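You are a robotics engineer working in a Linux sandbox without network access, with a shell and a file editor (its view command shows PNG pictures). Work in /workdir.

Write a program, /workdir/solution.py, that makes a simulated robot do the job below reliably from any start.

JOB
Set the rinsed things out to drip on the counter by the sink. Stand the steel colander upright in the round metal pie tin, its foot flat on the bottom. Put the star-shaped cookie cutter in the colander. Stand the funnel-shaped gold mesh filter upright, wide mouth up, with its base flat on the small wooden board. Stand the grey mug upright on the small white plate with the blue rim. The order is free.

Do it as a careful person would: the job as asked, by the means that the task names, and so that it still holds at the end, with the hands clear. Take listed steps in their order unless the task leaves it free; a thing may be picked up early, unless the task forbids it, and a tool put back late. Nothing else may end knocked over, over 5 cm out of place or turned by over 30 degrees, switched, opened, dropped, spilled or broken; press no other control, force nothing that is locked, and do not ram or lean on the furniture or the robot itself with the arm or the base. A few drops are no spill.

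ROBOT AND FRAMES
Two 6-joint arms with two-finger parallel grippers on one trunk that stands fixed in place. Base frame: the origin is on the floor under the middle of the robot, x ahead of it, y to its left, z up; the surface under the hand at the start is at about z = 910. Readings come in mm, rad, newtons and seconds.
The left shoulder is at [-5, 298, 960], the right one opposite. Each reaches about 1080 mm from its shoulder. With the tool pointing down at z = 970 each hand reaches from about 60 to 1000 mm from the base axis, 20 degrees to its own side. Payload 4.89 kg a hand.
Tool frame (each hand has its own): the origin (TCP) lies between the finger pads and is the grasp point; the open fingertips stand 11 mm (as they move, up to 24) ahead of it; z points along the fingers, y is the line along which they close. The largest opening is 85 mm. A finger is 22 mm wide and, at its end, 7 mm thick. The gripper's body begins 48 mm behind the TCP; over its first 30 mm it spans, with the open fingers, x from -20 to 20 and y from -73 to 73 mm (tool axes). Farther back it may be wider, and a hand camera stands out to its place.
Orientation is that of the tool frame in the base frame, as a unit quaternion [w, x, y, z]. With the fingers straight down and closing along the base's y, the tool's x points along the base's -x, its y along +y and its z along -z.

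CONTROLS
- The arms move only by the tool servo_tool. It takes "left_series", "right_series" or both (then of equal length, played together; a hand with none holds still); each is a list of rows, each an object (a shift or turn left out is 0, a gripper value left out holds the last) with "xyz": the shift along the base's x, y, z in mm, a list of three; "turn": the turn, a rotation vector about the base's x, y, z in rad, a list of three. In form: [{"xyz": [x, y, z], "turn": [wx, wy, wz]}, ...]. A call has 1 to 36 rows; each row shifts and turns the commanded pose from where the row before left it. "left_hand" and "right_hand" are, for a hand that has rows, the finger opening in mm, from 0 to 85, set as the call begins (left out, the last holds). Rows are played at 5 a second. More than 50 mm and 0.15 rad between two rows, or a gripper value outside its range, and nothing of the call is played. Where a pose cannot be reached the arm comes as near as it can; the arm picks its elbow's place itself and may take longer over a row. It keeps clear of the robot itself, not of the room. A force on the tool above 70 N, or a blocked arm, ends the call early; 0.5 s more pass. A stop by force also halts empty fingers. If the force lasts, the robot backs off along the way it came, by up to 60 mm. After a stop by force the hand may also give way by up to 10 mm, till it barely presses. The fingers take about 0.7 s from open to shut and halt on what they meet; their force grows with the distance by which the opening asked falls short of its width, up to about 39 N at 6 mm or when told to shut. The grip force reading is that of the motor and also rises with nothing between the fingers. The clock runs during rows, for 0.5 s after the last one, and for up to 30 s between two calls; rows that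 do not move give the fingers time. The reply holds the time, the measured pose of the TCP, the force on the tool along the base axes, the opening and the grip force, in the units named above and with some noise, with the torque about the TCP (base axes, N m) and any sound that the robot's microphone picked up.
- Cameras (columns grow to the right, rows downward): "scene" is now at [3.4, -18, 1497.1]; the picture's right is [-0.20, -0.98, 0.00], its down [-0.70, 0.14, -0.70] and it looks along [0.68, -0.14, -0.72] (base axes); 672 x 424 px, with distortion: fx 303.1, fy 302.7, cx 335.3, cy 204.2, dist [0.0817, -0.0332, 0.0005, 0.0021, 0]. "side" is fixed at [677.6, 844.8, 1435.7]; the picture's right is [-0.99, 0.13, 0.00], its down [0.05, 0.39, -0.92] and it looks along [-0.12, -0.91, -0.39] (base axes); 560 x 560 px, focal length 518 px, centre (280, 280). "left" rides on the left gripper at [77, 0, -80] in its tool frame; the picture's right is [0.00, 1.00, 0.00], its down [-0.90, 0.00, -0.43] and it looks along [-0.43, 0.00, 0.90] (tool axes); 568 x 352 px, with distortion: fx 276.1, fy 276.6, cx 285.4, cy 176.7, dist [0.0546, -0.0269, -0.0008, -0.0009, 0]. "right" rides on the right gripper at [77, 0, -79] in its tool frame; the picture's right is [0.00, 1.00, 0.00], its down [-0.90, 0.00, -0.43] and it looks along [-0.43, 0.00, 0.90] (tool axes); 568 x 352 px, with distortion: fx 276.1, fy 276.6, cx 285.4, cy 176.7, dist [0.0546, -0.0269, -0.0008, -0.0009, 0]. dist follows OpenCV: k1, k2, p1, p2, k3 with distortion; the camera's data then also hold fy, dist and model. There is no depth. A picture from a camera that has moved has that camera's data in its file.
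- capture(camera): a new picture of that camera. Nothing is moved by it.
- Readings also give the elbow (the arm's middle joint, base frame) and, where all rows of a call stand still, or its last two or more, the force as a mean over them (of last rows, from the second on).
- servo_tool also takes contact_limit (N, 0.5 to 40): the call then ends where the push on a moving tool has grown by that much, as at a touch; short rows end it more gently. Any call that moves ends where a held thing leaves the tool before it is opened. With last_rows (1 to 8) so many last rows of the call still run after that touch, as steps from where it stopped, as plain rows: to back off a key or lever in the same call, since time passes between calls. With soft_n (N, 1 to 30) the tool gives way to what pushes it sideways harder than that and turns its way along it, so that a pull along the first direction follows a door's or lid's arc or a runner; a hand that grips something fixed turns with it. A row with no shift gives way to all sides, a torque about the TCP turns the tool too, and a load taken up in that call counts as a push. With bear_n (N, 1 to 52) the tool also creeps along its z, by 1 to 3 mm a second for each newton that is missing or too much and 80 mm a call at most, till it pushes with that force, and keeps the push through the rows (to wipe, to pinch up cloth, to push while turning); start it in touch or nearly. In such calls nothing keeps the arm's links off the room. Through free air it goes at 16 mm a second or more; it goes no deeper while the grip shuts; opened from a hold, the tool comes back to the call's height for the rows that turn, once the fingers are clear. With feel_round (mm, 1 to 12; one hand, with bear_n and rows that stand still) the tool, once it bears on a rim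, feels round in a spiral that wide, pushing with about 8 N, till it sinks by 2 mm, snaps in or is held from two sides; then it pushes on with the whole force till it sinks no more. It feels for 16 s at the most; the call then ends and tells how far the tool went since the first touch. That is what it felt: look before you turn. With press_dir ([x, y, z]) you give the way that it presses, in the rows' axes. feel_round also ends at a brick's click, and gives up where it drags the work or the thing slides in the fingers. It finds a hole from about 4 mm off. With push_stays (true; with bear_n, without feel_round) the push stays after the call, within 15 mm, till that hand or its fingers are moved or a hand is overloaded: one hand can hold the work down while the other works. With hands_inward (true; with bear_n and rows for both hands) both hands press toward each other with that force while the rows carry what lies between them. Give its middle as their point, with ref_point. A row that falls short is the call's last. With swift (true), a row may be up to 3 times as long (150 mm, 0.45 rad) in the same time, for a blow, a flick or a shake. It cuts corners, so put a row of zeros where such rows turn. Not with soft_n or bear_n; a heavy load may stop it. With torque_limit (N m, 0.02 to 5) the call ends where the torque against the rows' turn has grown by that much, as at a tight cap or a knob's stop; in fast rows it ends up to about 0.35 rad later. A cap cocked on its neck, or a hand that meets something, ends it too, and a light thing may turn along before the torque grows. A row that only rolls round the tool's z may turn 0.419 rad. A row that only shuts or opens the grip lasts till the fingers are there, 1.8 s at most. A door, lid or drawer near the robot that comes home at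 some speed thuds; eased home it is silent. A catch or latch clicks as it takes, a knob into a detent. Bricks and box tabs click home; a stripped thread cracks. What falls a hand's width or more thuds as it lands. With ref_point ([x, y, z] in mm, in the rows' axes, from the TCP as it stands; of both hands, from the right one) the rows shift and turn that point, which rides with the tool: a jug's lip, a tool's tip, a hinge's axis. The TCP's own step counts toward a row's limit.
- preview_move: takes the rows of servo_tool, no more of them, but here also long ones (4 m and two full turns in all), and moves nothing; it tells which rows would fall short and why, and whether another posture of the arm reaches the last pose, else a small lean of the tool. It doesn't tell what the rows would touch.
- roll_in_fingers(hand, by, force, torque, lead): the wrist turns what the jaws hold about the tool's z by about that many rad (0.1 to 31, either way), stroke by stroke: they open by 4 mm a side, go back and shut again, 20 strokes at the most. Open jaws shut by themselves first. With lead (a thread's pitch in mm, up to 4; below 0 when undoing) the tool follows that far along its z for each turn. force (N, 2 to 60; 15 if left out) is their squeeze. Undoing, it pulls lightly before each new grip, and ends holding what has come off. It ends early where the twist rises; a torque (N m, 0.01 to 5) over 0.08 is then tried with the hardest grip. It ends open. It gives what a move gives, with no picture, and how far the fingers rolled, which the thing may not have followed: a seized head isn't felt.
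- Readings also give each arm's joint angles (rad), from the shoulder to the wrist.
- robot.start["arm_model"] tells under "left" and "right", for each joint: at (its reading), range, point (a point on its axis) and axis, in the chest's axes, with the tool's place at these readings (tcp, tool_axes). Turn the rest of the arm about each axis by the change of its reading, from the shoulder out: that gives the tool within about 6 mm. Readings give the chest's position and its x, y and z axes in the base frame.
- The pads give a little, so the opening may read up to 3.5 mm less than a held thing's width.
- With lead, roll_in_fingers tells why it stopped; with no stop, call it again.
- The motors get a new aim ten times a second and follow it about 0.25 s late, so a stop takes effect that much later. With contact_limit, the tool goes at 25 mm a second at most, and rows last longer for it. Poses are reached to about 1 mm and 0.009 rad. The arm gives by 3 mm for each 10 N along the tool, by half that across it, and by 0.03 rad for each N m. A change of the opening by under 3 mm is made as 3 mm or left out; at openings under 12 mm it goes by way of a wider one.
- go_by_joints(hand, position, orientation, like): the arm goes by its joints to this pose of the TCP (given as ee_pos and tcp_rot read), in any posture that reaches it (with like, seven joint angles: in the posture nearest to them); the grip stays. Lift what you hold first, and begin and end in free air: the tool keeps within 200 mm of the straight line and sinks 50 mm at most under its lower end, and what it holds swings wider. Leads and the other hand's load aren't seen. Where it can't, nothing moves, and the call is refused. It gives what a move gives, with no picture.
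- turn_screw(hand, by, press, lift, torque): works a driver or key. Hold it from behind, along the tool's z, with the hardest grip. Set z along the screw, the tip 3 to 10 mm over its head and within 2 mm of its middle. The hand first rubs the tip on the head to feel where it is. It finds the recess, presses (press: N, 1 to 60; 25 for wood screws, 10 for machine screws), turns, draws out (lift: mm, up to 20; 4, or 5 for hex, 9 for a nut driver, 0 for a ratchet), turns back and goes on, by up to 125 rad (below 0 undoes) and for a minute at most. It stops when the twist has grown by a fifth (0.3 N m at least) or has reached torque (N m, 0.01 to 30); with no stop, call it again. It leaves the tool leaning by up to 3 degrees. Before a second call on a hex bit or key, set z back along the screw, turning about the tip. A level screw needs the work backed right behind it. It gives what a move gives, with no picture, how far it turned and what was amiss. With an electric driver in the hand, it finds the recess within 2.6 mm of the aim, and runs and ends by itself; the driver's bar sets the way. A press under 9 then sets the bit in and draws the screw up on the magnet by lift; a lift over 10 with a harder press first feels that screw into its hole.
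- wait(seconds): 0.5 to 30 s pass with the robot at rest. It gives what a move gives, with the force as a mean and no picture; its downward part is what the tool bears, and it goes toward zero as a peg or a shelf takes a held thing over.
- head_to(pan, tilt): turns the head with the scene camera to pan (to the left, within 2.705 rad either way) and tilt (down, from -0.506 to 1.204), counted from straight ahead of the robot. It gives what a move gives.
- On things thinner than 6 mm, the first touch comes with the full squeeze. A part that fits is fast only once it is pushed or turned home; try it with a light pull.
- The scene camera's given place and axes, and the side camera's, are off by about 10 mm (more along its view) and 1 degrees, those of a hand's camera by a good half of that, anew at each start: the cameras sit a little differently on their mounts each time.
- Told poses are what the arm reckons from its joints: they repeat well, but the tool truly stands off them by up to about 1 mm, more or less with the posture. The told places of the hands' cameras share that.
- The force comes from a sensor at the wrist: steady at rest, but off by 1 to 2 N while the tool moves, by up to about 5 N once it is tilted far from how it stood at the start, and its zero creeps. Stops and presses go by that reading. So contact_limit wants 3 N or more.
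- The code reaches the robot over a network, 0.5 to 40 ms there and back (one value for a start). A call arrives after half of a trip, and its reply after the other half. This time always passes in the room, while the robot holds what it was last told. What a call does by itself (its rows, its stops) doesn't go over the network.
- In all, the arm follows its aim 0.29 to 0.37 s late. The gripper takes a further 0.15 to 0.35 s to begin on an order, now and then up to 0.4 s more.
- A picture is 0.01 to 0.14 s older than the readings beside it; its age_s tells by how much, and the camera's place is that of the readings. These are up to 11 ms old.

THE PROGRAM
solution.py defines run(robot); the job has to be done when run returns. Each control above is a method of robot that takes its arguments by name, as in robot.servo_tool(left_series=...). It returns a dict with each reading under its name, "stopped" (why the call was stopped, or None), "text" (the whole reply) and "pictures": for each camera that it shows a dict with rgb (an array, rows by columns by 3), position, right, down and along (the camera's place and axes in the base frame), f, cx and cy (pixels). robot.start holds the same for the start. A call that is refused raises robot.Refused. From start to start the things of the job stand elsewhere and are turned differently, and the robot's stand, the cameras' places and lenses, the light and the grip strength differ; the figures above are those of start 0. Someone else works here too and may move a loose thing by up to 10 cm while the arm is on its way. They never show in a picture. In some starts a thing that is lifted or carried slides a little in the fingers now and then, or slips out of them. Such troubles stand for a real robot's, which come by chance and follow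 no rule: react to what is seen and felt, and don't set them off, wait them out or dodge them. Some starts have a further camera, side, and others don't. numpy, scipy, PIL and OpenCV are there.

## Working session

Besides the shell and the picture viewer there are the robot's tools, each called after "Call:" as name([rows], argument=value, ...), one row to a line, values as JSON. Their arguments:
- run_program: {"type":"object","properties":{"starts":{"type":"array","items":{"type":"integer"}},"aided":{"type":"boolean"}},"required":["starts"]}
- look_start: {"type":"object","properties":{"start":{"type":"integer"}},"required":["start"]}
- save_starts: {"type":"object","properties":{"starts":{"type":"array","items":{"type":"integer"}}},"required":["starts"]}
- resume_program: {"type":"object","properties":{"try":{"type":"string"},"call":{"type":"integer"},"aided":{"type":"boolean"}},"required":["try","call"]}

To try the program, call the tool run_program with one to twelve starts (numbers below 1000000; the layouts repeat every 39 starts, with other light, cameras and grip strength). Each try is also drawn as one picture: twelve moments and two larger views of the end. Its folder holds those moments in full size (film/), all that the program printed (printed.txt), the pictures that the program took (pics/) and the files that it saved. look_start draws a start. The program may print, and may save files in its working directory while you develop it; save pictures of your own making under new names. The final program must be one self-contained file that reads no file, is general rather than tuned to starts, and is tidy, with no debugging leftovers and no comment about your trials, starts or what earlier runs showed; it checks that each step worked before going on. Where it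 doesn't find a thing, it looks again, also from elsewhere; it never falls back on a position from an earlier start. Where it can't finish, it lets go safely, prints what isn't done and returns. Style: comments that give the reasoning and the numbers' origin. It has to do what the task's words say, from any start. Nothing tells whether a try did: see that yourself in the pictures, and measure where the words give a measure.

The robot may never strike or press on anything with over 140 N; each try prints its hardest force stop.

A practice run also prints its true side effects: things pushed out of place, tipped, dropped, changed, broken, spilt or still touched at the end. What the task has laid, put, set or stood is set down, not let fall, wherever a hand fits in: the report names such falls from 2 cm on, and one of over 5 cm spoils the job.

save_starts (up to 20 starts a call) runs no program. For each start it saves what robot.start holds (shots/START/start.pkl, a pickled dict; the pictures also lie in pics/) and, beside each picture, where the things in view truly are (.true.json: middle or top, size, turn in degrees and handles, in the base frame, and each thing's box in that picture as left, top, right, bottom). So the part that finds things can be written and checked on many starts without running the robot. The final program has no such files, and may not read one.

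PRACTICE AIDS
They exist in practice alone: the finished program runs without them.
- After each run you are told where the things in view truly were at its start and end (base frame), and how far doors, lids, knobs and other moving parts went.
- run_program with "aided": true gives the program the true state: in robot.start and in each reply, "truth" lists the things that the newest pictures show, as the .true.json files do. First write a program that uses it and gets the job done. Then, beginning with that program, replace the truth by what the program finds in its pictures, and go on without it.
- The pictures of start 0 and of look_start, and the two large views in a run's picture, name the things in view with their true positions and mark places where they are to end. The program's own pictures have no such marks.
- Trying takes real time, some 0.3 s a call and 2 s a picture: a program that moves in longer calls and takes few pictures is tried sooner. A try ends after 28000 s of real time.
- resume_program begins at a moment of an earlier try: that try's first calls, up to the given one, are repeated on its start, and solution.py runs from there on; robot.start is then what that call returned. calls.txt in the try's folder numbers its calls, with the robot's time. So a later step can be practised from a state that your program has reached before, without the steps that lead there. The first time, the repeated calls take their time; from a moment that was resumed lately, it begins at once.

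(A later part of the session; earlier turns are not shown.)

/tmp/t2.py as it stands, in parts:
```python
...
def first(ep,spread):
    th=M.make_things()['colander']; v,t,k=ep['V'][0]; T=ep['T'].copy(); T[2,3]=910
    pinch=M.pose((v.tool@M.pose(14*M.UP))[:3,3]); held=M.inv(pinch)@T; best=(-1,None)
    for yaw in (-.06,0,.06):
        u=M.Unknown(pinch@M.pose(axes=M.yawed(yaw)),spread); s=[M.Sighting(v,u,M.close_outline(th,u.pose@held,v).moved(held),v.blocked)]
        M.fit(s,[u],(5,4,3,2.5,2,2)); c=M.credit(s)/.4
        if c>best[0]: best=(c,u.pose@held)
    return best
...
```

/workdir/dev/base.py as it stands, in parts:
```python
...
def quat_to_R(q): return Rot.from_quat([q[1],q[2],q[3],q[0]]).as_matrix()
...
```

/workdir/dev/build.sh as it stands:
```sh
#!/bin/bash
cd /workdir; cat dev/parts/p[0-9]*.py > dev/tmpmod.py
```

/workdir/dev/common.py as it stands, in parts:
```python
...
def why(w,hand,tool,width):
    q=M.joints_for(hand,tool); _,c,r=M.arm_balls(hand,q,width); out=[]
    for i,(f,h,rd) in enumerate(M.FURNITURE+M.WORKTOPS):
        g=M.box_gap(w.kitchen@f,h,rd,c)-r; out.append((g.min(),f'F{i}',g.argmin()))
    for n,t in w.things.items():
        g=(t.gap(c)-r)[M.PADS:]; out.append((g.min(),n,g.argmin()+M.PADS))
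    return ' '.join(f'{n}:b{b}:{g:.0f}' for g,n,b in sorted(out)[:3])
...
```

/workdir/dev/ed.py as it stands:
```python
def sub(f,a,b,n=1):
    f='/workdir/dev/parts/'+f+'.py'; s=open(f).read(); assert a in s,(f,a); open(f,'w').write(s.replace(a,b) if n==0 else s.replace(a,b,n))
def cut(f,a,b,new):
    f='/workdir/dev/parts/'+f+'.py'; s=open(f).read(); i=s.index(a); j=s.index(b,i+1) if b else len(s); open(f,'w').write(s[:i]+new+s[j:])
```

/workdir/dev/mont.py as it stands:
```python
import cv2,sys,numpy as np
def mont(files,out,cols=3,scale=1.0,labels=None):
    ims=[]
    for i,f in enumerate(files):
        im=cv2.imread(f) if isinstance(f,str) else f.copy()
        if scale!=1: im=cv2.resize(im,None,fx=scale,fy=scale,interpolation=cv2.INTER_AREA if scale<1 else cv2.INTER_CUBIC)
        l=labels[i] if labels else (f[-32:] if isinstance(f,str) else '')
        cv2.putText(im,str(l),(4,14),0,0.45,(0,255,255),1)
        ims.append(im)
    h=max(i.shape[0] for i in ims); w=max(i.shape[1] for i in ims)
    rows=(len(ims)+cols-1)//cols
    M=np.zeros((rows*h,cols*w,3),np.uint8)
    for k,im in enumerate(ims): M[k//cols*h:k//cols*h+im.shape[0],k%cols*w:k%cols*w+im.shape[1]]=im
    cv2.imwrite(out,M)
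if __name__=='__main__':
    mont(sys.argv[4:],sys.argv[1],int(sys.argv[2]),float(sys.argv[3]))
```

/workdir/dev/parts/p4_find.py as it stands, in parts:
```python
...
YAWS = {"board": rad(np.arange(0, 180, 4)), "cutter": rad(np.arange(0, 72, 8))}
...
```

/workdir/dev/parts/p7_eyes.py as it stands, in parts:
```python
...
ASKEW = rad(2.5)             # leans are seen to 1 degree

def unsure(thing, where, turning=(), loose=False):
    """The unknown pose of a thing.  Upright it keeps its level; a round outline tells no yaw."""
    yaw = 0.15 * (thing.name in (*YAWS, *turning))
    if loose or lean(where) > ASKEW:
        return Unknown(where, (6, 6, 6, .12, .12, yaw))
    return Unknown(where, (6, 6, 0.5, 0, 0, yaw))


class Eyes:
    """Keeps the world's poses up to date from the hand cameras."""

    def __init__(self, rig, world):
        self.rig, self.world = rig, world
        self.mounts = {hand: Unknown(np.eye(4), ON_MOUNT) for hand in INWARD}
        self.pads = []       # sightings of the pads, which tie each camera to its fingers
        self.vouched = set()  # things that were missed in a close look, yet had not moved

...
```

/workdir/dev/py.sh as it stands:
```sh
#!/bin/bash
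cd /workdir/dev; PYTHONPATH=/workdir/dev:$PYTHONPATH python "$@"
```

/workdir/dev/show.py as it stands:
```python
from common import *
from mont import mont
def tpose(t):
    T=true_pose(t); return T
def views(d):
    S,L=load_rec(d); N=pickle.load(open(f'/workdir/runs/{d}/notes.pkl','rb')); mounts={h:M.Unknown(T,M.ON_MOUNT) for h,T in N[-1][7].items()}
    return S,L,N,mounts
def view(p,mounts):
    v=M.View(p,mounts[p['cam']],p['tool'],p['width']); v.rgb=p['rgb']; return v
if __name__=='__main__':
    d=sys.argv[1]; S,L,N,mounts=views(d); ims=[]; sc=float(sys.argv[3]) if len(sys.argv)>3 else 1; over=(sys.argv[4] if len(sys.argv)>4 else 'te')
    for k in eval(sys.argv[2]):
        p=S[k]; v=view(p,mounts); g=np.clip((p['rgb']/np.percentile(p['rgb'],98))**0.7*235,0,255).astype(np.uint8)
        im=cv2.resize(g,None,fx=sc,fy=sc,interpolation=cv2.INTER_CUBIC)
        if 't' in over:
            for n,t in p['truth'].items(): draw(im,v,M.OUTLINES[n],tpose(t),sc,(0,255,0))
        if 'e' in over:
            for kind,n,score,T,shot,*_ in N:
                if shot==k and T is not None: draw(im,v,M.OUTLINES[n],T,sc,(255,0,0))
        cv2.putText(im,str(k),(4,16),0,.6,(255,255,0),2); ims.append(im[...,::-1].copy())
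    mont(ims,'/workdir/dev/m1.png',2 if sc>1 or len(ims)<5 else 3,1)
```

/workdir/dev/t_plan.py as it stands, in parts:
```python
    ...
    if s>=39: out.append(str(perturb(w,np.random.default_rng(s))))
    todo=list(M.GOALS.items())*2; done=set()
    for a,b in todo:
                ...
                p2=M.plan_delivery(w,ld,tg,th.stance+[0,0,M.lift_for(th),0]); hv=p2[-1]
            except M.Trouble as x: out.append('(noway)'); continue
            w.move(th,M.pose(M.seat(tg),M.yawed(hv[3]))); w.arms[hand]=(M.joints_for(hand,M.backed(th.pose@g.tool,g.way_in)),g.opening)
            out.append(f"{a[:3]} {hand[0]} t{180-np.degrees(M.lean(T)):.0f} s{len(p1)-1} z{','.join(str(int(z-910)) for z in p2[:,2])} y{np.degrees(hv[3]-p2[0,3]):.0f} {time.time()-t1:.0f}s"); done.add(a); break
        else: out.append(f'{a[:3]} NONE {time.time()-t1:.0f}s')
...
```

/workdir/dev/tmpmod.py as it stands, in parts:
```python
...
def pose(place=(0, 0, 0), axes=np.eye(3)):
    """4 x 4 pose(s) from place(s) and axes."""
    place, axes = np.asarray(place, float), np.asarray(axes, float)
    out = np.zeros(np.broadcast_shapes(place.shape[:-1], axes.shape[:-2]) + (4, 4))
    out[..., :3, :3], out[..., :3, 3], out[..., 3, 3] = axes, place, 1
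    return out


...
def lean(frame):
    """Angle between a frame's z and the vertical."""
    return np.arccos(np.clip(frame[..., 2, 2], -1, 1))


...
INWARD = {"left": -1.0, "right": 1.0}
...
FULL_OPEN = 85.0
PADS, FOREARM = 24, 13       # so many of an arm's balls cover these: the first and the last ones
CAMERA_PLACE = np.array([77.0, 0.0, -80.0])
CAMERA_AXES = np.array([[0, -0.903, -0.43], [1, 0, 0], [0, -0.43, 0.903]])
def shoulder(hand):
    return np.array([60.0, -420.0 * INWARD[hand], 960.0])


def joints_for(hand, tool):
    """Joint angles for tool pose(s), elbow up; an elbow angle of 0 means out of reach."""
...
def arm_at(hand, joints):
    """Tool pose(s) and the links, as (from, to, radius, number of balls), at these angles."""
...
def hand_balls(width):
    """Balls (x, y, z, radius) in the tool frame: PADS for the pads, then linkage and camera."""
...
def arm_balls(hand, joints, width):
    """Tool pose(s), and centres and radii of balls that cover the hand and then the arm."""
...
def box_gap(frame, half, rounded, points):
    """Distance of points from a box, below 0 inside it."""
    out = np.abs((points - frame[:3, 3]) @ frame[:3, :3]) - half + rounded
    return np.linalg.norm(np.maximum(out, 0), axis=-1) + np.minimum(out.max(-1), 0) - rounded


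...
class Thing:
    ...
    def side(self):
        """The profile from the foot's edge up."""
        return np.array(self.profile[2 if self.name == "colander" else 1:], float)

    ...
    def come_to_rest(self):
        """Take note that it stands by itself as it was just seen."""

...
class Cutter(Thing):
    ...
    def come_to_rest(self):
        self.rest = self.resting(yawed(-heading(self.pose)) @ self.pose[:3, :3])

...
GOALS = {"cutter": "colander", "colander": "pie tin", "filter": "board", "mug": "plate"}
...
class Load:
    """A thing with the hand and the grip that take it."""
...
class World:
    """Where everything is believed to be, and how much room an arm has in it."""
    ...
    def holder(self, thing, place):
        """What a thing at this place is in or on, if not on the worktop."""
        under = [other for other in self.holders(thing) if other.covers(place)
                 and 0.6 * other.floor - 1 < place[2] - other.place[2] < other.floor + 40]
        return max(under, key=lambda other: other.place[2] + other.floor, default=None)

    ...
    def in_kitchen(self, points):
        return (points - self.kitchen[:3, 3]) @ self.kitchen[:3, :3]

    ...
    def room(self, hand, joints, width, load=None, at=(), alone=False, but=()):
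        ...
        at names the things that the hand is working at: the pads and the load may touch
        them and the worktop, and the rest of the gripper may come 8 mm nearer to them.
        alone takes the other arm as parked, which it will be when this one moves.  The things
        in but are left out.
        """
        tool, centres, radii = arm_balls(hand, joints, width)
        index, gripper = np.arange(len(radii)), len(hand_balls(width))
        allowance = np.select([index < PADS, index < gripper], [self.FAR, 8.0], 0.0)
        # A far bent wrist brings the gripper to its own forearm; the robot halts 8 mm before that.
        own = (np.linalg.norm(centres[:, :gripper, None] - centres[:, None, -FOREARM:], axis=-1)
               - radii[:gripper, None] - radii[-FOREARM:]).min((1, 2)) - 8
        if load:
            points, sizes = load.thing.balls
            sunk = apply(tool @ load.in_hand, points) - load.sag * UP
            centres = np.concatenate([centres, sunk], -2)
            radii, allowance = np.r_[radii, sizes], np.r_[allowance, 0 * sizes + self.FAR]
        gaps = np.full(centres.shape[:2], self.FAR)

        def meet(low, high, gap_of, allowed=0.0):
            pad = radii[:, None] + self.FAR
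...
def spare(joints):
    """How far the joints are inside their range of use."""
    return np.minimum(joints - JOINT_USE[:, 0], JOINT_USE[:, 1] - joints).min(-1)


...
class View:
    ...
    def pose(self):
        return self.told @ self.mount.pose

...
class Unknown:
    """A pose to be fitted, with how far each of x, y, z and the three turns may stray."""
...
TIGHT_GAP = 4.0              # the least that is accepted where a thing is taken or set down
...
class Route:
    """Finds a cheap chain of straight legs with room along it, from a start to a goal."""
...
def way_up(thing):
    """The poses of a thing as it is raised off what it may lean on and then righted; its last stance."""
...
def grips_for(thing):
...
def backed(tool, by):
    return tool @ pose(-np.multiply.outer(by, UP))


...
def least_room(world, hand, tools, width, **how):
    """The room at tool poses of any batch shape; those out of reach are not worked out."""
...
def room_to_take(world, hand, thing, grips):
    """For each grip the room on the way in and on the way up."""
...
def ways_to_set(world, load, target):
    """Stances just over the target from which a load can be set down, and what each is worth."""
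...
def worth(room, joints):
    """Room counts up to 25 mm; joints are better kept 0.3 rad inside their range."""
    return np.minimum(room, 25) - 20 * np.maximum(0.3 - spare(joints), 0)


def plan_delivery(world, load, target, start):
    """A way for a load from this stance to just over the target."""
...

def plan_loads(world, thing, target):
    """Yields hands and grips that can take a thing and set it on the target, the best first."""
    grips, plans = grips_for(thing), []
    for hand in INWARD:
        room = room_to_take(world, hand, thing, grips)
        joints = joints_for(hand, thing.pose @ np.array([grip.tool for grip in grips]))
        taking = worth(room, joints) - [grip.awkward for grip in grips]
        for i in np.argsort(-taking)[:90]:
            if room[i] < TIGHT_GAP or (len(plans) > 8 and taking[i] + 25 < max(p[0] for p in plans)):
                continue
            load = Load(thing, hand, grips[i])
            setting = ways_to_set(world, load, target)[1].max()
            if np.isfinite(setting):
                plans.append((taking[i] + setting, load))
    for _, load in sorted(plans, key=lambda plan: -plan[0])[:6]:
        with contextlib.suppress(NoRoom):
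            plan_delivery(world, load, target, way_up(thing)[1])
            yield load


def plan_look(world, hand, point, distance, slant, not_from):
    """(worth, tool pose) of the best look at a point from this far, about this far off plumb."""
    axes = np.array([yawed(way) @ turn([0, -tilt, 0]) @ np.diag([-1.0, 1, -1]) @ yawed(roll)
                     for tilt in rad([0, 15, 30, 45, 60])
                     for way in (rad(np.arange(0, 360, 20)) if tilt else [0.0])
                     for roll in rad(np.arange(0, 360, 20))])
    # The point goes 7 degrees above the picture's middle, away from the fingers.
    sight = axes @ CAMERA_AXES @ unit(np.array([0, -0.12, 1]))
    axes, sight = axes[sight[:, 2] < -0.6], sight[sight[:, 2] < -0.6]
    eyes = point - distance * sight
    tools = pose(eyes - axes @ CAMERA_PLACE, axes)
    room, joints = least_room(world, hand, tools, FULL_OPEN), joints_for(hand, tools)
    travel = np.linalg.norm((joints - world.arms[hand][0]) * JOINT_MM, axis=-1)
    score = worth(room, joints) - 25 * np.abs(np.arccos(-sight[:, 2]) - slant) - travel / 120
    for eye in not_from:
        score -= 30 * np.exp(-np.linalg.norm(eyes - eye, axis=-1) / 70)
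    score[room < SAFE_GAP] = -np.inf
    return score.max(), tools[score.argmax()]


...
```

View /workdir/runs/015_start29/film.png

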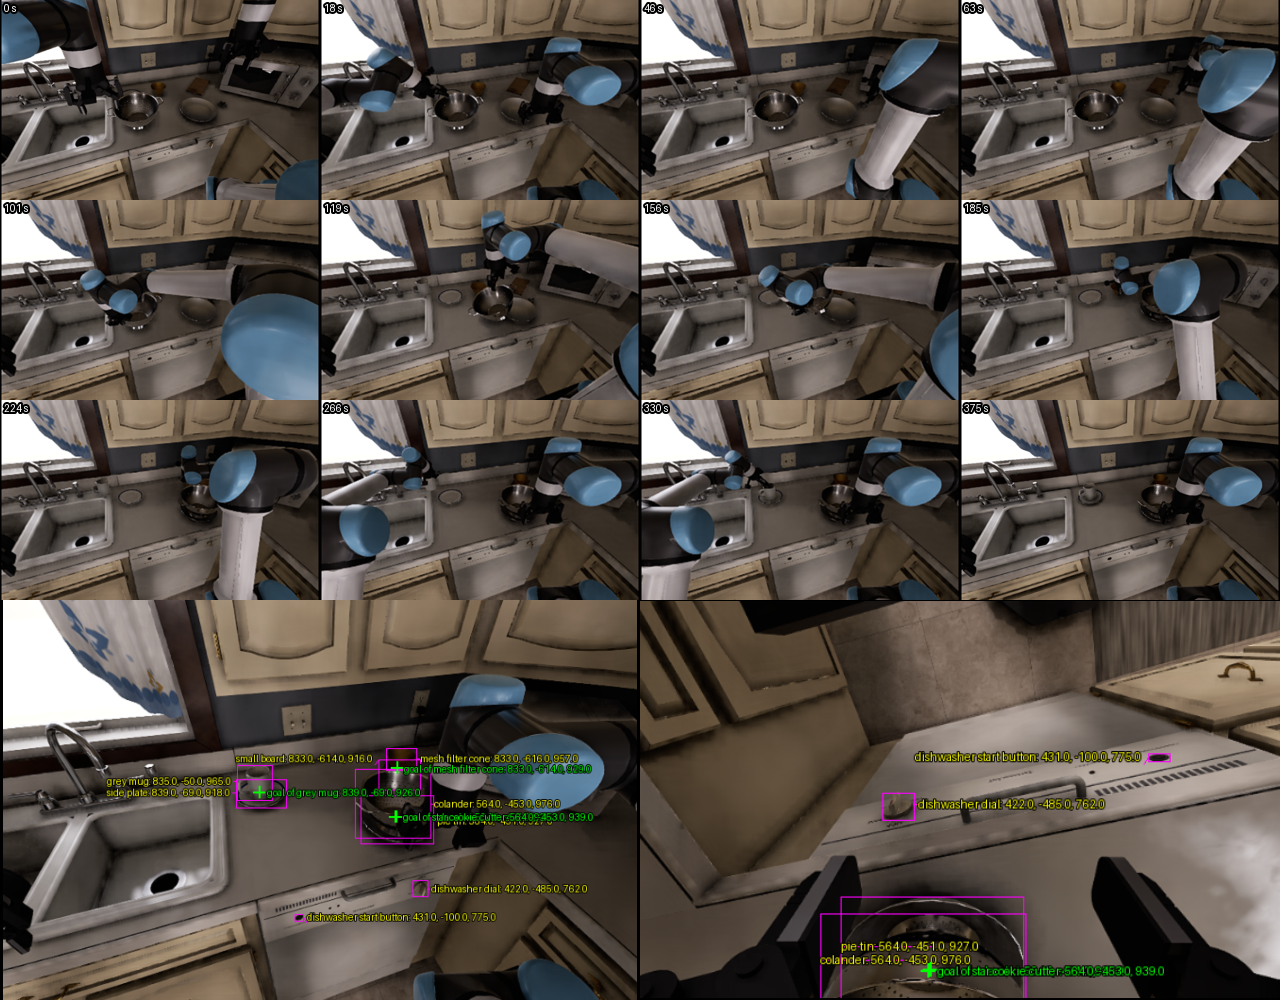

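```bash
cd /workdir/dev && cat > t_x.py <<'E'
from show import *
def state(d,call):
    S,L,N,mounts=views(d); note=[x for x in N if x[5]<=call][-1]
    w=M.World(); w.kitchen=note[8]; w.surveyed=True
    for nm,T in note[6].items(): w.things[nm].pose=T
    st=[o for n,a,o in L[:call] if 'left_ee_pos' in o][-1]
    w.arms={h:(M.joints_for(h,M.pose(st[h+'_ee_pos'],quat_to_R(st[h+'_tcp_rot']))),min(st[h+'_width'],85.)) for h in M.INWARD}
    return w,note,st,L
if __name__=='__main__':
    w,note,st,L=state('015_start24',154); q,wd=w.arms['left']; print(np.round(q,2).tolist(),st['left_joint angles'],st['left_elbow'])
    T,c,r=M.arm_balls('left',q,wd); g=len(M.hand_balls(wd))
    D=M.cdist(c,c)-r[:,None]-r
    print('hand vs upper arm',D[:g,g:g+9].min(),'wrist vs upper',D[g+9:g+18,g:g+9].min(),'hand vs forearm',D[:g,-13:].min())
    print('to base axis',(np.linalg.norm(c[:g,:2]-M.shoulder('left')[:2],axis=1)-r[:g]).min(), 'trunk',[(M.box_gap(*b,c)-r).min() for b in M.TRUNK]); print(np.round(T,2), c[g:].round())
    print(L[153][1])
    w,note,st,L=state('015_start29',37); th=w.things['cutter']; th.pose=note[3]; th.come_to_rest(); print(np.round(th.pose,2))
    G=M.grips_for(th)
    for h in M.INWARD:
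        room=M.room_to_take(w,h,th,G)
        for i in np.argsort(-room)[:6]:
            T=th.pose@G[i].tool; print(h,i,round(room[i],1),np.degrees(np.pi-M.lean(T)).round(),why(w,h,T,44.), M.ways_to_set(w,M.Load(th,h,G[i]),w.things['colander'])[1].max())
E
./py.sh t_x.py
```

```text
[-0.28, -0.64, 2.16, 0.88, 1.67, -0.11] [-0.276, -0.644, 0.0, 2.164, 0.876, 1.67, -0.106] [-184.2, 344.1, 1300.1]
hand vs upper arm 39.88121853750117 wrist vs upper 114.29058086543975 hand vs forearm 74.70395755589183
to base axis 90.8027405906957 trunk [np.float64(24.707088955441662), np.float64(98.0)]
[[  -0.8   -0.1   -0.6  159.1]
 [  -0.1    1.    -0.1  333.7]
 [   0.6    0.    -0.8 1066.9]
 [   0.     0.     0.     1. ]] [[  98.  287.  960.]
 [  48.  273. 1028.]
 [  -1.  259. 1096.]
 [ -50.  245. 1164.]
 [ -99.  232. 1232.]
 [-148.  218. 1300.]
 [-141.  192. 1300.]
 [-163.  271. 1300.]
 [-186.  350. 1300.]
 [ 206.  322. 1336.]
 [ 236.  331. 1313.]
 [ 266.  339. 1290.]
 [ 321.  352. 1282.]
 [ 293.  349. 1244.]
 [ 272.  346. 1216.]
 [ 254.  344. 1193.]
 [ 237.  342. 1171.]
 [ 220.  341. 1148.]
 [-186.  350. 1300.]
 [-139.  364. 1302.]
 [ -91.  377. 1305.]
 [ -44.  390. 1307.]
 [   3.  404. 1310.]
 [  50.  417. 1312.]
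 [  97.  430. 1315.]
 [ 144.  444. 1317.]
 [ 191.  457. 1320.]
 [ 187.  472. 1320.]
 [ 201.  424. 1320.]
 [ 214.  376. 1320.]
 [ 228.  328. 1320.]]
{'left_series': [{'xyz': [-8.562681331353588, -0.3139088244114987, -6.509933386606008], 'turn': [-0.004406668221928658, 0.04132862189124384, -0.0056553610936103975]}, {'xyz': [-17.616508525969493, -0.8379181242376035, -11.764420115058783], 'turn': [-0.009928101856895933, 0.08253240035927456, -0.01200203733785035]}, {'xyz': [-27.381593238191897, -1.7250776079670231, -14.430548548748448], 'turn': [-0.01780575369023457, 0.12343688142317241, -0.019534380227743786]}, {'xyz': [-28.089682753174827, -2.187338676199886, -10.490939788116066], 'turn': [-0.02148352964569216, 0.12293191262982178, -0.021012626932595126]}, {'xyz': [-28.30007012973431, -2.5276427746335344, -6.521598410936349], 'turn': [-0.025305090240153146, 0.1223543084179509, -0.02209420329546109]}, {'xyz': [-28.017900629620385, -2.7372313725740582, -2.5885404253294837], 'turn': [-0.02922009817118899, 0.12171540440283604, -0.022764247831549463]}, {'xyz': [-27.256672134368273, -2.8097652354830416, 1.2434225799931937], 'turn': [-0.0331772571918294, 0.12102782796757415, -0.023014571983650818]}, {'xyz': [-26.03790505955166, -2.7414879497246147, 4.911801389064067], 'turn': [-0.03712516854104649, 0.1203052862188486, -0.02284372870204081]}, {'xyz': [-24.39067083168436, -2.531338640871695, 8.357495706424288], 'turn': [-0.041013177200635936, 0.11956233069097509, -0.02225696753933872]}, {'xyz': [-22.350989252767477, -2.1810110558660085, 11.525790302385076], 'turn': [-0.04479219343033686, 0.11881410321022853, -0.021266078494384694]}, {'xyz': [-19.96110744333808, -1.6949572999220095, 14.367263233913036], 'turn': [-0.04841547570483139, 0.11807606772812233, -0.01988912875740735]}, {'xyz':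 [-11.828182330472146, -0.7960773965062344, 10.975565703755137], 'turn': [-0.03418681131492672, 0.07832426127501187, -0.012301227378944249]}, {'xyz': [-5.440492821070222, -0.28425828627621286, 5.863024709026831], 'turn': [-0.017640672872710702, 0.039048348562192796, -0.005825383143179367]}], 'left_hand': 30.0}
[[   1.     0.    -0.   563.9]
 [  -0.     1.    -0.  -448.2]
 [   0.     0.     1.   910.3]
 [   0.     0.     0.     1. ]]
left 97 -1.3 30.0 F14:b20:2 cutter:b42:6 colander:b81:8 -inf
left 99 -1.4 30.0 F14:b20:7 cutter:b42:11 colander:b81:13 -inf
left 27 -13.0 40.0 colander:b83:-13 F14:b0:8 cutter:b36:9 -inf
left 26 -13.0 40.0 colander:b83:-13 F14:b20:8 pie tin:b52:8 -inf
left 25 -18.0 40.0 colander:b83:-18 F14:b0:3 cutter:b36:5 -inf
left 24 -18.0 40.0 colander:b83:-18 F14:b20:3 cutter:b30:5 -inf
right 10 8.9 15.0 F14:b20:7 cutter:b30:12 pie tin:b30:27 -inf
right 11 8.9 15.0 F14:b0:7 cutter:b36:12 pie tin:b36:27 25.0
right 63 8.9 15.0 F14:b20:7 cutter:b42:12 pie tin:b42:27 -inf
right 62 8.9 15.0 F14:b0:7 cutter:b24:12 pie tin:b24:27 24.21460183660255
right 6 8.9 15.0 F14:b12:7 cutter:b24:12 pie tin:b24:27 25.0
right 7 8.9 15.0 F14:b8:7 cutter:b42:12 pie tin:b42:27 -inf
```

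```bash
cd /workdir/dev && cat > /tmp/e.py <<'E'
from ed import *
cut('p2_world','        # A far bent wrist','        if load:','''        # The robot halts of itself where the gripper comes near its own arm.
        own = (np.linalg.norm(centres[:, :gripper, None] - centres[:, None, gripper + OWN_ARM], axis=-1)
               - radii[:gripper, None] - radii[gripper + OWN_ARM] - OWN_GAP).min((1, 2))
''')
sub('p1_arm','''PADS, FOREARM = 24, 13       # so many of an arm's balls cover these: the first and the last ones
''','''PADS = 24                    # so many of a hand's balls, the first ones, cover its pads
# Those of the links' balls that cover the upper arm and the forearm, and how far
# the robot keeps its gripper from them.
OWN_ARM, OWN_GAP = np.r_[0:6, 18:31], np.repeat([50, 8], [6, 13])
''')
E
./py.sh /tmp/e.py; bash build.sh; python - <<'E'
s=open('/workdir/dev/t_x.py').read()
s=s[:s.index("if __name__")]+'''if __name__=='__main__':
    w,note,st,L=state('015_start29',37); th=w.things['cutter']; th.come_to_rest(); print(np.round(th.pose,2),w.things['pie tin'].place)
    G=M.grips_for(th)
    for h in M.INWARD:
        room=M.room_to_take(w,h,th,G)
        for i in [i for i in range(len(G)) if M.lean(th.pose@G[i].tool)>1.9]:
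            T=th.pose@G[i].tool; print(h,i,round(room[i],1),np.degrees(np.pi-M.lean(T)).round(),why(w,h,T,44.), M.spare(M.joints_for(h,T)).round(2))
'''
open('/workdir/dev/t_x.py','w').write(s)
E
./py.sh t_x.py
```

```text
[[  -0.    -0.9    0.4  598.1]
 [   0.    -0.4   -0.9 -567.6]
 [   1.    -0.     0.   934.4]
 [   0.     0.     0.     1. ]] [ 563.9 -448.6  910.5]
left 0 -inf 0.0 F14:b0:-31 pie tin:b38:-5 colander:b77:36 -0.35
left 1 -inf 0.0 F14:b20:-31 pie tin:b32:-5 colander:b77:36 -0.35
left 2 -inf 14.0 F14:b0:-30 pie tin:b42:-8 colander:b77:52 -0.35
left 3 -inf 14.0 F14:b20:-30 pie tin:b24:-8 colander:b77:52 -0.35
left 4 -inf 14.0 F14:b8:-34 pie tin:b38:-8 colander:b77:25 -0.35
left 5 -inf 14.0 F14:b12:-34 pie tin:b32:-8 colander:b77:25 -0.35
left 6 -inf 28.0 F14:b0:-26 pie tin:b36:-7 colander:b77:70 -0.35
left 7 -inf 28.0 F14:b20:-26 pie tin:b30:-7 colander:b77:70 -0.35
left 8 -inf 28.0 F14:b20:-34 pie tin:b53:-21 colander:b76:8 -0.35
left 9 -inf 28.0 F14:b0:-34 pie tin:b32:-11 colander:b76:8 -0.35
left 14 -inf 58.0 pie tin:b39:-14 F14:b0:-10 colander:b77:114 -0.35
left 15 -inf 58.0 pie tin:b33:-14 F14:b20:-10 colander:b77:114 -0.35
left 18 -inf 44.0 F14:b0:-18 pie tin:b39:-10 colander:b77:94 -0.35
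left 19 -inf 44.0 F14:b20:-18 pie tin:b33:-10 colander:b77:94 -0.35
left 42 -inf 58.0 F14:b52:-57 colander:b76:-31 pie tin:b71:-26 -0.35
left 43 -inf 58.0 colander:b76:-31 pie tin:b71:-26 F14:b2:-16 -0.35
left 46 -inf 44.0 F14:b52:-28 pie tin:b49:-16 colander:b76:-12 -0.35
left 47 -inf 44.0 F14:b1:-24 pie tin:b48:-16 colander:b76:-12 -0.35
right 0 -3.3 0.0 pie tin:b24:14 cutter:b36:16 F14:b0:22 0.78
right 1 -3.3 0.0 pie tin:b42:14 cutter:b24:16 F14:b20:22 0.79
right 2 -4.3 14.0 pie tin:b24:11 cutter:b36:16 F14:b0:20 0.63
right 3 -4.3 14.0 pie tin:b42:11 cutter:b30:16 F14:b20:20 0.63
right 4 -5.0 14.0 pie tin:b30:13 cutter:b36:16 F14:b8:20 0.68
right 5 -5.0 14.0 pie tin:b36:13 cutter:b24:16 F14:b12:20 0.94
right 6 -5.3 28.0 pie tin:b24:7 cutter:b24:16 F14:b0:18 0.49
right 7 -5.3 28.0 pie tin:b42:7 cutter:b30:16 F14:b20:18 0.49
right 8 -6.6 28.0 pie tin:b30:9 cutter:b36:16 F14:b8:18 0.56
right 9 -6.6 28.0 pie tin:b36:9 cutter:b24:16 F14:b12:18 0.78
right 14 -6.7 58.0 pie tin:b24:-5 F14:b0:14 cutter:b42:16 0.14
right 15 -8.6 58.0 F14:b53:-17 pie tin:b42:-5 cutter:b24:16 0.14
right 18 -6.2 44.0 pie tin:b24:1 F14:b0:16 cutter:b30:16 0.34
right 19 -6.2 44.0 pie tin:b42:1 F14:b20:16 cutter:b36:16 0.34
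right 42 -16.0 58.0 F14:b52:-16 board:b53:-13 pie tin:b31:-5 0.25
right 43 -6.5 58.0 pie tin:b37:-5 F14:b12:14 cutter:b36:16 0.55
right 46 -5.9 44.0 pie tin:b30:4 board:b53:8 F14:b8:16 0.41
right 47 -5.9 44.0 pie tin:b36:4 F14:b12:16 cutter:b24:16 0.64
```

```bash
cd /workdir/dev && cat >> t_x.py <<'E'
    g=G[0]
    for sh in (0,.4,1):
        T=M.backed(th.pose@g.tool,sh*g.way_in); print(sh,M.least_room(w,'right',T[None],44.,at=['cutter']),why(w,'right',T,44.))
    for P in M.way_up(th)[0]:
        T=P@g.tool; print(np.round(P[:3,3]),M.least_room(w,'right',T[None],44.,at=['cutter'],but=[th]),why(w,'right',T,44.))
    print(th.rest, th.stance, w.holder(th,th.place))
E
./py.sh t_x.py | tail -10
```

```text
right 46 -5.9 44.0 pie tin:b30:4 board:b53:8 F14:b8:16 0.41
right 47 -5.9 44.0 pie tin:b36:4 F14:b12:16 cutter:b24:16 0.64
0 [-3.3] pie tin:b24:14 cutter:b36:16 F14:b0:22
0.4 [9.2] cutter:b42:25 pie tin:b24:36 F14:b0:44
1 [42.2] cutter:b24:53 F2:b66:64 pie tin:b24:68
[ 598. -568.  963.] [16.2] cutter:b24:30 pie tin:b24:43 F14:b0:51
[[ 0.   0.  -1.   0. ]
 [ 0.   1.   0.   0. ]
 [ 1.  -0.   0.  24.9]
 [ 0.   0.   0.   1. ]] [ 598.1 -567.6  909.5    2. ] None
```

```bash
cd /workdir/dev && cat > /tmp/e.py <<'E'
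from ed import *
cut('p7_eyes','def unsure(','class Eyes','''def unsure(thing, where, turning=(), loose=False):
    """The unknown pose of a thing.  Upright it keeps its level; a round outline tells no yaw."""
    if loose or lean(where) > ASKEW:
        return Unknown(where, (6, 6, 6, .12, .12, 0.15 * (thing.name in YAWS)))
    return Unknown(where, (6, 6, 0.5, 0, 0, 0.15 * (thing.name in (*YAWS, *turning))))


''')
cut('p5_plan','def plan_loads(','def plan_look','''def plan_loads(world, thing, target):
    """Yields hands and grips that can take a thing and set it on the target, the best first."""
    grips = grips_for(thing)
    yield from best_loads(world, thing, target, grips)
    # Where a neighbour stands close, the fingers are opened only 5 mm to each side.
    narrow = max(grip.closed for grip in grips) + 10 + 8 * (thing.name == "colander")
    yield from best_loads(world, thing, target, [replace(grip, opening=narrow) for grip in grips])


def best_loads(world, thing, target, grips):
    plans = []
    for hand in INWARD:
        room = room_to_take(world, hand, thing, grips)
        joints = joints_for(hand, thing.pose @ np.array([grip.tool for grip in grips]))
        taking = worth(room, joints) - [grip.awkward for grip in grips]
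        for i in np.argsort(-taking)[:90]:
            if room[i] < TIGHT_GAP or (len(plans) > 8 and taking[i] + 25 < max(p[0] for p in plans)):
                continue
            load = Load(thing, hand, grips[i])
            setting = ways_to_set(world, load, target)[1].max()
            if np.isfinite(setting):
                plans.append((taking[i] + setting, load))
    for _, load in sorted(plans, key=lambda plan: -plan[0])[:6]:
        with contextlib.suppress(NoRoom):
            plan_delivery(world, load, target, way_up(thing)[1])
            yield load


''')
E
./py.sh /tmp/e.py; bash build.sh; sed -i 's/out.append(f"{a\[:3\]} {hand\[0\]} t/out.append(f"{a[:3]} o{g.opening:.0f} {hand[0]} t/' t_plan.py; (timeout 560 ./py.sh t_plan.py "range(39,200,2)" > o1.txt 2>&1 & timeout 560 ./py.sh t_plan.py "range(40,200,2)" > o2.txt 2>&1; wait); cat o1.txt o2.txt | grep -c . ; cat o1.txt o2.txt | grep -E "FAIL|NONE|noway|NOPARK|Error|line|o62|o1[0-9]|o2[0-9]" | cut -c1-220
```

```text
101
43  filter | cut o76 r t15 s2 z29,154,154 y0 1s | col o44 r t17 s2 z29,62,62 y0 2s | (noway) | fil o30 r t48 s4 z21,33,33 y-15 13s | mug o34 r t47 s1 z32,38 y0 1s
77  colander | cut o76 r t15 s2 z29,154,154 y0 1s | col o44 r t17 s2 z29,62,62 y0 2s | fil o30 r t48 s2 z21,33,33 y0 1s | (noway) | (noway) | mug o34 l t35 s1 z32,43,41,38,38 y0 28s
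79  colander | cut o76 r t15 s1 z29,155,154 y0 1s | col o44 r t17 s2 z29,62,62 y0 2s | (noway) | fil o30 r t48 s3 z21,33,33 y0 10s | mug o34 l t47 s1 z32,38,38 y0 3s
103  filter | cut o76 r t15 s2 z29,29,154,154 y60 1s | col o44 r t17 s2 z29,62,62 y0 2s | (noway) | fil o30 r t40 s3 z21,33 y15 8s | mug o34 l t47 s1 z32,38,38 y-30 1s
155  colander | cut o76 r t15 s2 z29,154,154 y0 1s | col o44 r t17 s2 z29,62,62 y0 2s | fil o30 r t48 s2 z21,33,33 y0 1s | (noway) | mug o34 l t35 s1 z32,41,44,38 y0 13s
60  pie tin | cut o76 r t15 s2 z29,99,154,154 y60 1s | col o44 r t17 s2 z29,62,62 y0 2s | fil o30 r t48 s2 z21,33,33 y-30 1s | (noway) | (noway) | (noway) | (noway) | (noway) | (noway) | (noway) | (noway) | (noway) | (no
82  mug | cut o76 r t15 s2 z29,154,154 y0 1s | col o44 r t17 s2 z29,62,62 y0 2s | fil o30 r t48 s3 z21,33,33 y0 7s | (noway) | (noway) | (noway) | (noway) | (noway) | (noway) | mug o18 l t47 s2 z32,38 y0 56s
114  pie tin | cut o76 r t15 s1 z29,154,154 y0 1s | col o44 r t17 s2 z29,62,62 y0 2s | fil o30 r t48 s5 z21,33,33 y0 8s | (noway) | mug o34 l t41 s1 z32,38,38 y-30 9s
116  pie tin | cut o76 r t15 s2 z29,29,154,154 y0 1s | col o44 r t17 s2 z29,62,62 y0 2s | fil o30 r t40 s3 z21,33,33 y0 3s | (noway) | (noway) | mug o34 l t35 s1 z32,45,37,38 y0 24s
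118  cutter | cut o76 l t15 s2 z29,144,156,154 y0 7s | col o44 r t17 s1 z29,62,62 y0 2s | fil o30 r t48 s5 z21,33,33 y0 4s | (noway) | mug o34 l t47 s1 z32,38,38 y0 13s
```

```bash
cd /workdir/dev && grep -E "^60 " o2.txt | sed 's/(noway) | //g' | cut -c1-300; cat > t_y.py <<'E'
from t_plan import *
ps=M.plan_swing
def ps2(w,hand,goal,width):
    t0=time.time(); s,o=w.arms[hand]
    try: return ps(w,hand,goal,width)
    except M.NoRoom:
        T0,T1=M.arm_at(hand,np.array([s,goal]))[0]
        print('FAILED',hand,f'{time.time()-t0:.0f}s',np.round(s,2).tolist(),np.round(goal,2).tolist(),o,width,'rooms',w.room(hand,np.array([s,goal]),o),w.room(hand,np.array([s,goal]),width),'|',why(w,hand,T0,o),'|',why(w,hand,T1,width),w.in_kitchen(T1[:3,3]),flush=True); raise
M.plan_swing=ps2
src=open('t_plan.py').read().split("if __name__=='__main__':")[1]
exec('if 1:'+src)
E
timeout 500 ./py.sh t_y.py "[43,77,82,60]" | cut -c1-330 | head -30
```

```text
60  pie tin | cut o76 r t15 s2 z29,99,154,154 y60 1s | col o44 r t17 s2 z29,62,62 y0 2s | fil o30 r t48 s2 z21,33,33 y-30 1s | mug o18 l t41 s1 z32,38,38 y-60 85s
FAILED right 7s [-0.76, -0.32, 2.0, 1.62, 1.28, -0.21] [0.36, 1.06, 0.4, 1.09, 2.34, 2.69] 44.0 30.0 rooms [29. 26.] [23.5 22. ] | colander:b24:54 F14:b54:113 pie tin:b24:142 | F1:b63:26 F9:b66:34 F0:b53:40 [ 490.3  483.  1015.3]
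43  filter | cut o76 r t15 s2 z29,154,154 y0 1s | col o44 r t17 s2 z29,62,62 y0 2s | (noway) | fil o30 r t48 s4 z21,33,33 y-15 14s | mug o34 r t47 s1 z32,38 y0 1s
77  colander | cut o76 r t15 s2 z29,154,154 y0 1s | col o44 r t17 s2 z29,62,62 y0 2s | fil o30 r t48 s2 z21,33,33 y0 1s | mug o34 l t35 s1 z32,34,35,36,38 y0 5s
FAILED right 7s [-0.03, 0.62, 1.26, 1.93, 2.41, 2.14] [-0.25, -0.68, 2.07, 1.39, 1.57, 0.0] 30.0 85.0 rooms [22.  27.3] [40.3 27.3] | F1:b66:41 filter:b42:45 colander:b29:53 | colander:b24:114 F14:b54:171 pie tin:b36:219 [ -17.3  309.8 1119. ]
FAILED right 7s [-0.03, 0.62, 1.26, 1.93, 2.41, 2.14] [-0.25, -0.68, 2.07, 1.39, 1.57, 0.0] 30.0 85.0 rooms [22.  27.3] [40.3 27.3] | F1:b66:41 filter:b42:45 colander:b29:53 | colander:b24:114 F14:b54:171 pie tin:b36:219 [ -17.3  309.8 1119. ]
FAILED right 8s [-0.03, 0.62, 1.26, 1.93, 2.41, 2.14] [-0.25, -0.68, 2.07, 1.39, 1.57, 0.0] 30.0 85.0 rooms [22.  27.3] [40.3 27.3] | F1:b66:41 filter:b42:45 colander:b29:53 | colander:b24:114 F14:b54:171 pie tin:b36:219 [ -17.3  309.8 1119. ]
FAILED right 8s [-0.03, 0.62, 1.26, 1.93, 2.41, 2.14] [-0.25, -0.68, 2.07, 1.39, 1.57, 0.0] 30.0 85.0 rooms [22.  27.3] [40.3 27.3] | F1:b66:41 filter:b42:45 colander:b29:53 | colander:b24:114 F14:b54:171 pie tin:b36:219 [ -17.3  309.8 1119. ]
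FAILED right 8s [-0.03, 0.62, 1.26, 1.93, 2.41, 2.14] [-0.25, -0.68, 2.07, 1.39, 1.57, 0.0] 30.0 85.0 rooms [22.  27.3] [40.3 27.3] | F1:b66:41 filter:b42:45 colander:b29:53 | colander:b24:114 F14:b54:171 pie tin:b36:219 [ -17.3  309.8 1119. ]
82  mug | cut o76 r t15 s2 z29,154,154 y0 1s | col o44 r t17 s2 z29,62,62 y0 2s | fil o30 r t48 s5 z21,33,33 y0 6s | (noway) | (noway) | (noway) | (noway) | (noway) | mug o34 l t47 s3 z32,38 y-45 45s
FAILED right 8s [0.07, 0.67, 1.19, 1.96, 2.4, -2.33] [-0.25, -0.68, 2.07, 1.39, 1.57, 0.0] 30.0 85.0 rooms [22.  27.3] [15.5 27.3] | F0:b52:39 F1:b66:41 colander:b71:42 | colander:b36:153 F14:b54:171 pie tin:b36:248 [ -17.3  259.8 1119. ]
FAILED right 8s [0.07, 0.67, 1.19, 1.96, 2.4, -2.33] [-0.25, -0.68, 2.07, 1.39, 1.57, 0.0] 30.0 85.0 rooms [22.  27.3] [15.5 27.3] | F0:b52:39 F1:b66:41 colander:b71:42 | colander:b36:153 F14:b54:171 pie tin:b36:248 [ -17.3  259.8 1119. ]
FAILED right 7s [0.07, 0.67, 1.19, 1.96, 2.4, -2.33] [-0.25, -0.68, 2.07, 1.39, 1.57, 0.0] 30.0 85.0 rooms [22.  27.3] [15.5 27.3] | F0:b52:39 F1:b66:41 colander:b71:42 | colander:b36:153 F14:b54:171 pie tin:b36:248 [ -17.3  259.8 1119. ]
FAILED right 8s [0.07, 0.67, 1.19, 1.96, 2.4, -2.33] [-0.25, -0.68, 2.07, 1.39, 1.57, 0.0] 30.0 85.0 rooms [22.  27.3] [15.5 27.3] | F0:b52:39 F1:b66:41 colander:b71:42 | colander:b36:153 F14:b54:171 pie tin:b36:248 [ -17.3  259.8 1119. ]
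FAILED right 8s [0.07, 0.67, 1.19, 1.96, 2.4, -2.33] [-0.25, -0.68, 2.07, 1.39, 1.57, 0.0] 30.0 85.0 rooms [22.  27.3] [15.5 27.3] | F0:b52:39 F1:b66:41 colander:b71:42 | colander:b36:153 F14:b54:171 pie tin:b36:248 [ -17.3  259.8 1119. ]
FAILED right 8s [0.07, 0.67, 1.19, 1.96, 2.4, -2.33] [-0.25, -0.68, 2.07, 1.39, 1.57, 0.0] 30.0 85.0 rooms [22.  27.3] [15.5 27.3] | F0:b52:39 F1:b66:41 colander:b71:42 | colander:b36:153 F14:b54:171 pie tin:b36:248 [ -17.3  259.8 1119. ]
FAILED right 7s [0.07, 0.67, 1.19, 1.96, 2.4, -2.33] [-0.25, -0.68, 2.07, 1.39, 1.57, 0.0] 30.0 85.0 rooms [22.  27.3] [15.5 27.3] | F0:b52:39 F1:b66:41 colander:b71:42 | colander:b36:153 F14:b54:171 pie tin:b36:248 [ -17.3  259.8 1119. ]
FAILED right 8s [0.07, 0.67, 1.19, 1.96, 2.4, -2.33] [-0.25, -0.68, 2.07, 1.39, 1.57, 0.0] 30.0 85.0 rooms [22.  27.3] [15.5 27.3] | F0:b52:39 F1:b66:41 colander:b71:42 | colander:b36:153 F14:b54:171 pie tin:b36:248 [ -17.3  259.8 1119. ]
FAILED right 8s [0.07, 0.67, 1.19, 1.96, 2.4, -2.33] [-0.25, -0.68, 2.07, 1.39, 1.57, 0.0] 30.0 85.0 rooms [22.  27.3] [15.5 27.3] | F0:b52:39 F1:b66:41 colander:b71:42 | colander:b36:153 F14:b54:171 pie tin:b36:248 [ -17.3  259.8 1119. ]
FAILED right 8s [0.07, 0.67, 1.19, 1.96, 2.4, -2.33] [-0.25, -0.68, 2.07, 1.39, 1.57, 0.0] 30.0 85.0 rooms [22.  27.3] [15.5 27.3] | F0:b52:39 F1:b66:41 colander:b71:42 | colander:b36:153 F14:b54:171 pie tin:b36:248 [ -17.3  259.8 1119. ]
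FAILED right 8s [0.07, 0.67, 1.19, 1.96, 2.4, -2.33] [-0.25, -0.68, 2.07, 1.39, 1.57, 0.0] 30.0 85.0 rooms [22.  27.3] [15.5 27.3] | F0:b52:39 F1:b66:41 colander:b71:42 | colander:b36:153 F14:b54:171 pie tin:b36:248 [ -17.3  259.8 1119. ]
FAILED right 8s [0.07, 0.67, 1.19, 1.96, 2.4, -2.33] [-0.25, -0.68, 2.07, 1.39, 1.57, 0.0] 30.0 85.0 rooms [22.  27.3] [15.5 27.3] | F0:b52:39 F1:b66:41 colander:b71:42 | colander:b36:153 F14:b54:171 pie tin:b36:248 [ -17.3  259.8 1119. ]
FAILED right 8s [0.07, 0.67, 1.19, 1.96, 2.4, -2.33] [-0.25, -0.68, 2.07, 1.39, 1.57, 0.0] 30.0 85.0 rooms [22.  27.3] [15.5 27.3] | F0:b52:39 F1:b66:41 colander:b71:42 | colander:b36:153 F14:b54:171 pie tin:b36:248 [ -17.3  259.8 1119. ]
FAILED right 7s [0.07, 0.67, 1.19, 1.96, 2.4, -2.33] [-0.25, -0.68, 2.07, 1.39, 1.57, 0.0] 30.0 85.0 rooms [22.  27.3] [15.5 27.3] | F0:b52:39 F1:b66:41 colander:b71:42 | colander:b36:153 F14:b54:171 pie tin:b36:248 [ -17.3  259.8 1119. ]
FAILED right 8s [0.07, 0.67, 1.19, 1.96, 2.4, -2.33] [-0.25, -0.68, 2.07, 1.39, 1.57, 0.0] 30.0 85.0 rooms [22.  27.3] [15.5 27.3] | F0:b52:39 F1:b66:41 colander:b71:42 | colander:b36:153 F14:b54:171 pie tin:b36:248 [ -17.3  259.8 1119. ]
FAILED right 7s [0.07, 0.67, 1.19, 1.96, 2.4, -2.33] [-0.25, -0.68, 2.07, 1.39, 1.57, 0.0] 30.0 85.0 rooms [22.  27.3] [15.5 27.3] | F0:b52:39 F1:b66:41 colander:b71:42 | colander:b36:153 F14:b54:171 pie tin:b36:248 [ -17.3  259.8 1119. ]
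FAILED right 7s [0.07, 0.67, 1.19, 1.96, 2.4, -2.33] [-0.25, -0.68, 2.07, 1.39, 1.57, 0.0] 30.0 85.0 rooms [22.  27.3] [15.5 27.3] | F0:b52:39 F1:b66:41 colander:b71:42 | colander:b36:153 F14:b54:171 pie tin:b36:248 [ -17.3  259.8 1119. ]
FAILED right 8s [0.07, 0.67, 1.19, 1.96, 2.4, -2.33] [-0.25, -0.68, 2.07, 1.39, 1.57, 0.0] 30.0 85.0 rooms [22.  27.3] [15.5 27.3] | F0:b52:39 F1:b66:41 colander:b71:42 | colander:b36:153 F14:b54:171 pie tin:b36:248 [ -17.3  259.8 1119. ]
FAILED right 8s [0.07, 0.67, 1.19, 1.96, 2.4, -2.33] [-0.25, -0.68, 2.07, 1.39, 1.57, 0.0] 30.0 85.0 rooms [22.  27.3] [15.5 27.3] | F0:b52:39 F1:b66:41 colander:b71:42 | colander:b36:153 F14:b54:171 pie tin:b36:248 [ -17.3  259.8 1119. ]
FAILED right 8s [0.07, 0.67, 1.19, 1.96, 2.4, -2.33] [-0.25, -0.68, 2.07, 1.39, 1.57, 0.0] 30.0 85.0 rooms [22.  27.3] [15.5 27.3] | F0:b52:39 F1:b66:41 colander:b71:42 | colander:b36:153 F14:b54:171 pie tin:b36:248 [ -17.3  259.8 1119. ]
FAILED right 8s [0.07, 0.67, 1.19, 1.96, 2.4, -2.33] [-0.25, -0.68, 2.07, 1.39, 1.57, 0.0] 30.0 85.0 rooms [22.  27.3] [15.5 27.3] | F0:b52:39 F1:b66:41 colander:b71:42 | colander:b36:153 F14:b54:171 pie tin:b36:248 [ -17.3  259.8 1119. ]
```

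```bash
cd /workdir/dev && mkdir -p hard && cat > t_y.py <<'E'
from t_plan import *
import copy
ps=M.plan_swing; seen=[]
ex=M.Route.explore
class Hard(Exception): pass
def ps2(w,hand,goal,width):
    s,o=w.arms[hand]; used=[]
    def ex2(self,*a): used.append(1); return ex(self,*a)
    M.Route.explore=ex2; t0=time.time(); ok=False
    try: r=ps(w,hand,goal,width); ok=True; return r
    finally:
        M.Route.explore=ex
        key=(tuple(s.round(2)),tuple(goal.round(2)))
        if used and key not in seen:
            seen.append(key); pickle.dump((w.kitchen,{n:t.pose for n,t in w.things.items()},dict(w.arms),hand,goal,width,ok,time.time()-t0),open(f'hard/{sys.argv[2]}_{len(seen)}.pkl','wb'))
M.plan_swing=ps2
src=open('t_plan.py').read().split("if __name__=='__main__':")[1]
exec('if 1:'+src.replace("out.append('(noway)'); continue","out.append('(noway)'); break").replace("todo=list(M.GOALS.items())*2","todo=list(M.GOALS.items())"))
E
(timeout 570 ./py.sh t_y.py "range(39,300,2)" a > o1.txt 2>&1 & timeout 570 ./py.sh t_y.py "range(40,300,2)" b > o2.txt 2>&1; wait); cat o1.txt o2.txt | grep -c .; ls hard | wc -l;  cat o1.txt o2.txt | grep -E "NONE" | cut -c1-200
```

```text
123
89
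158 FAIL cutter | cut NONE 1s | col o44 r t17 s1 z29,62,62 y0 2s | fil o30 r t40 s4 z21,55,33 y-15 5s | mug o34 l t41 s1 z32,38,38,38 y0 1s
```

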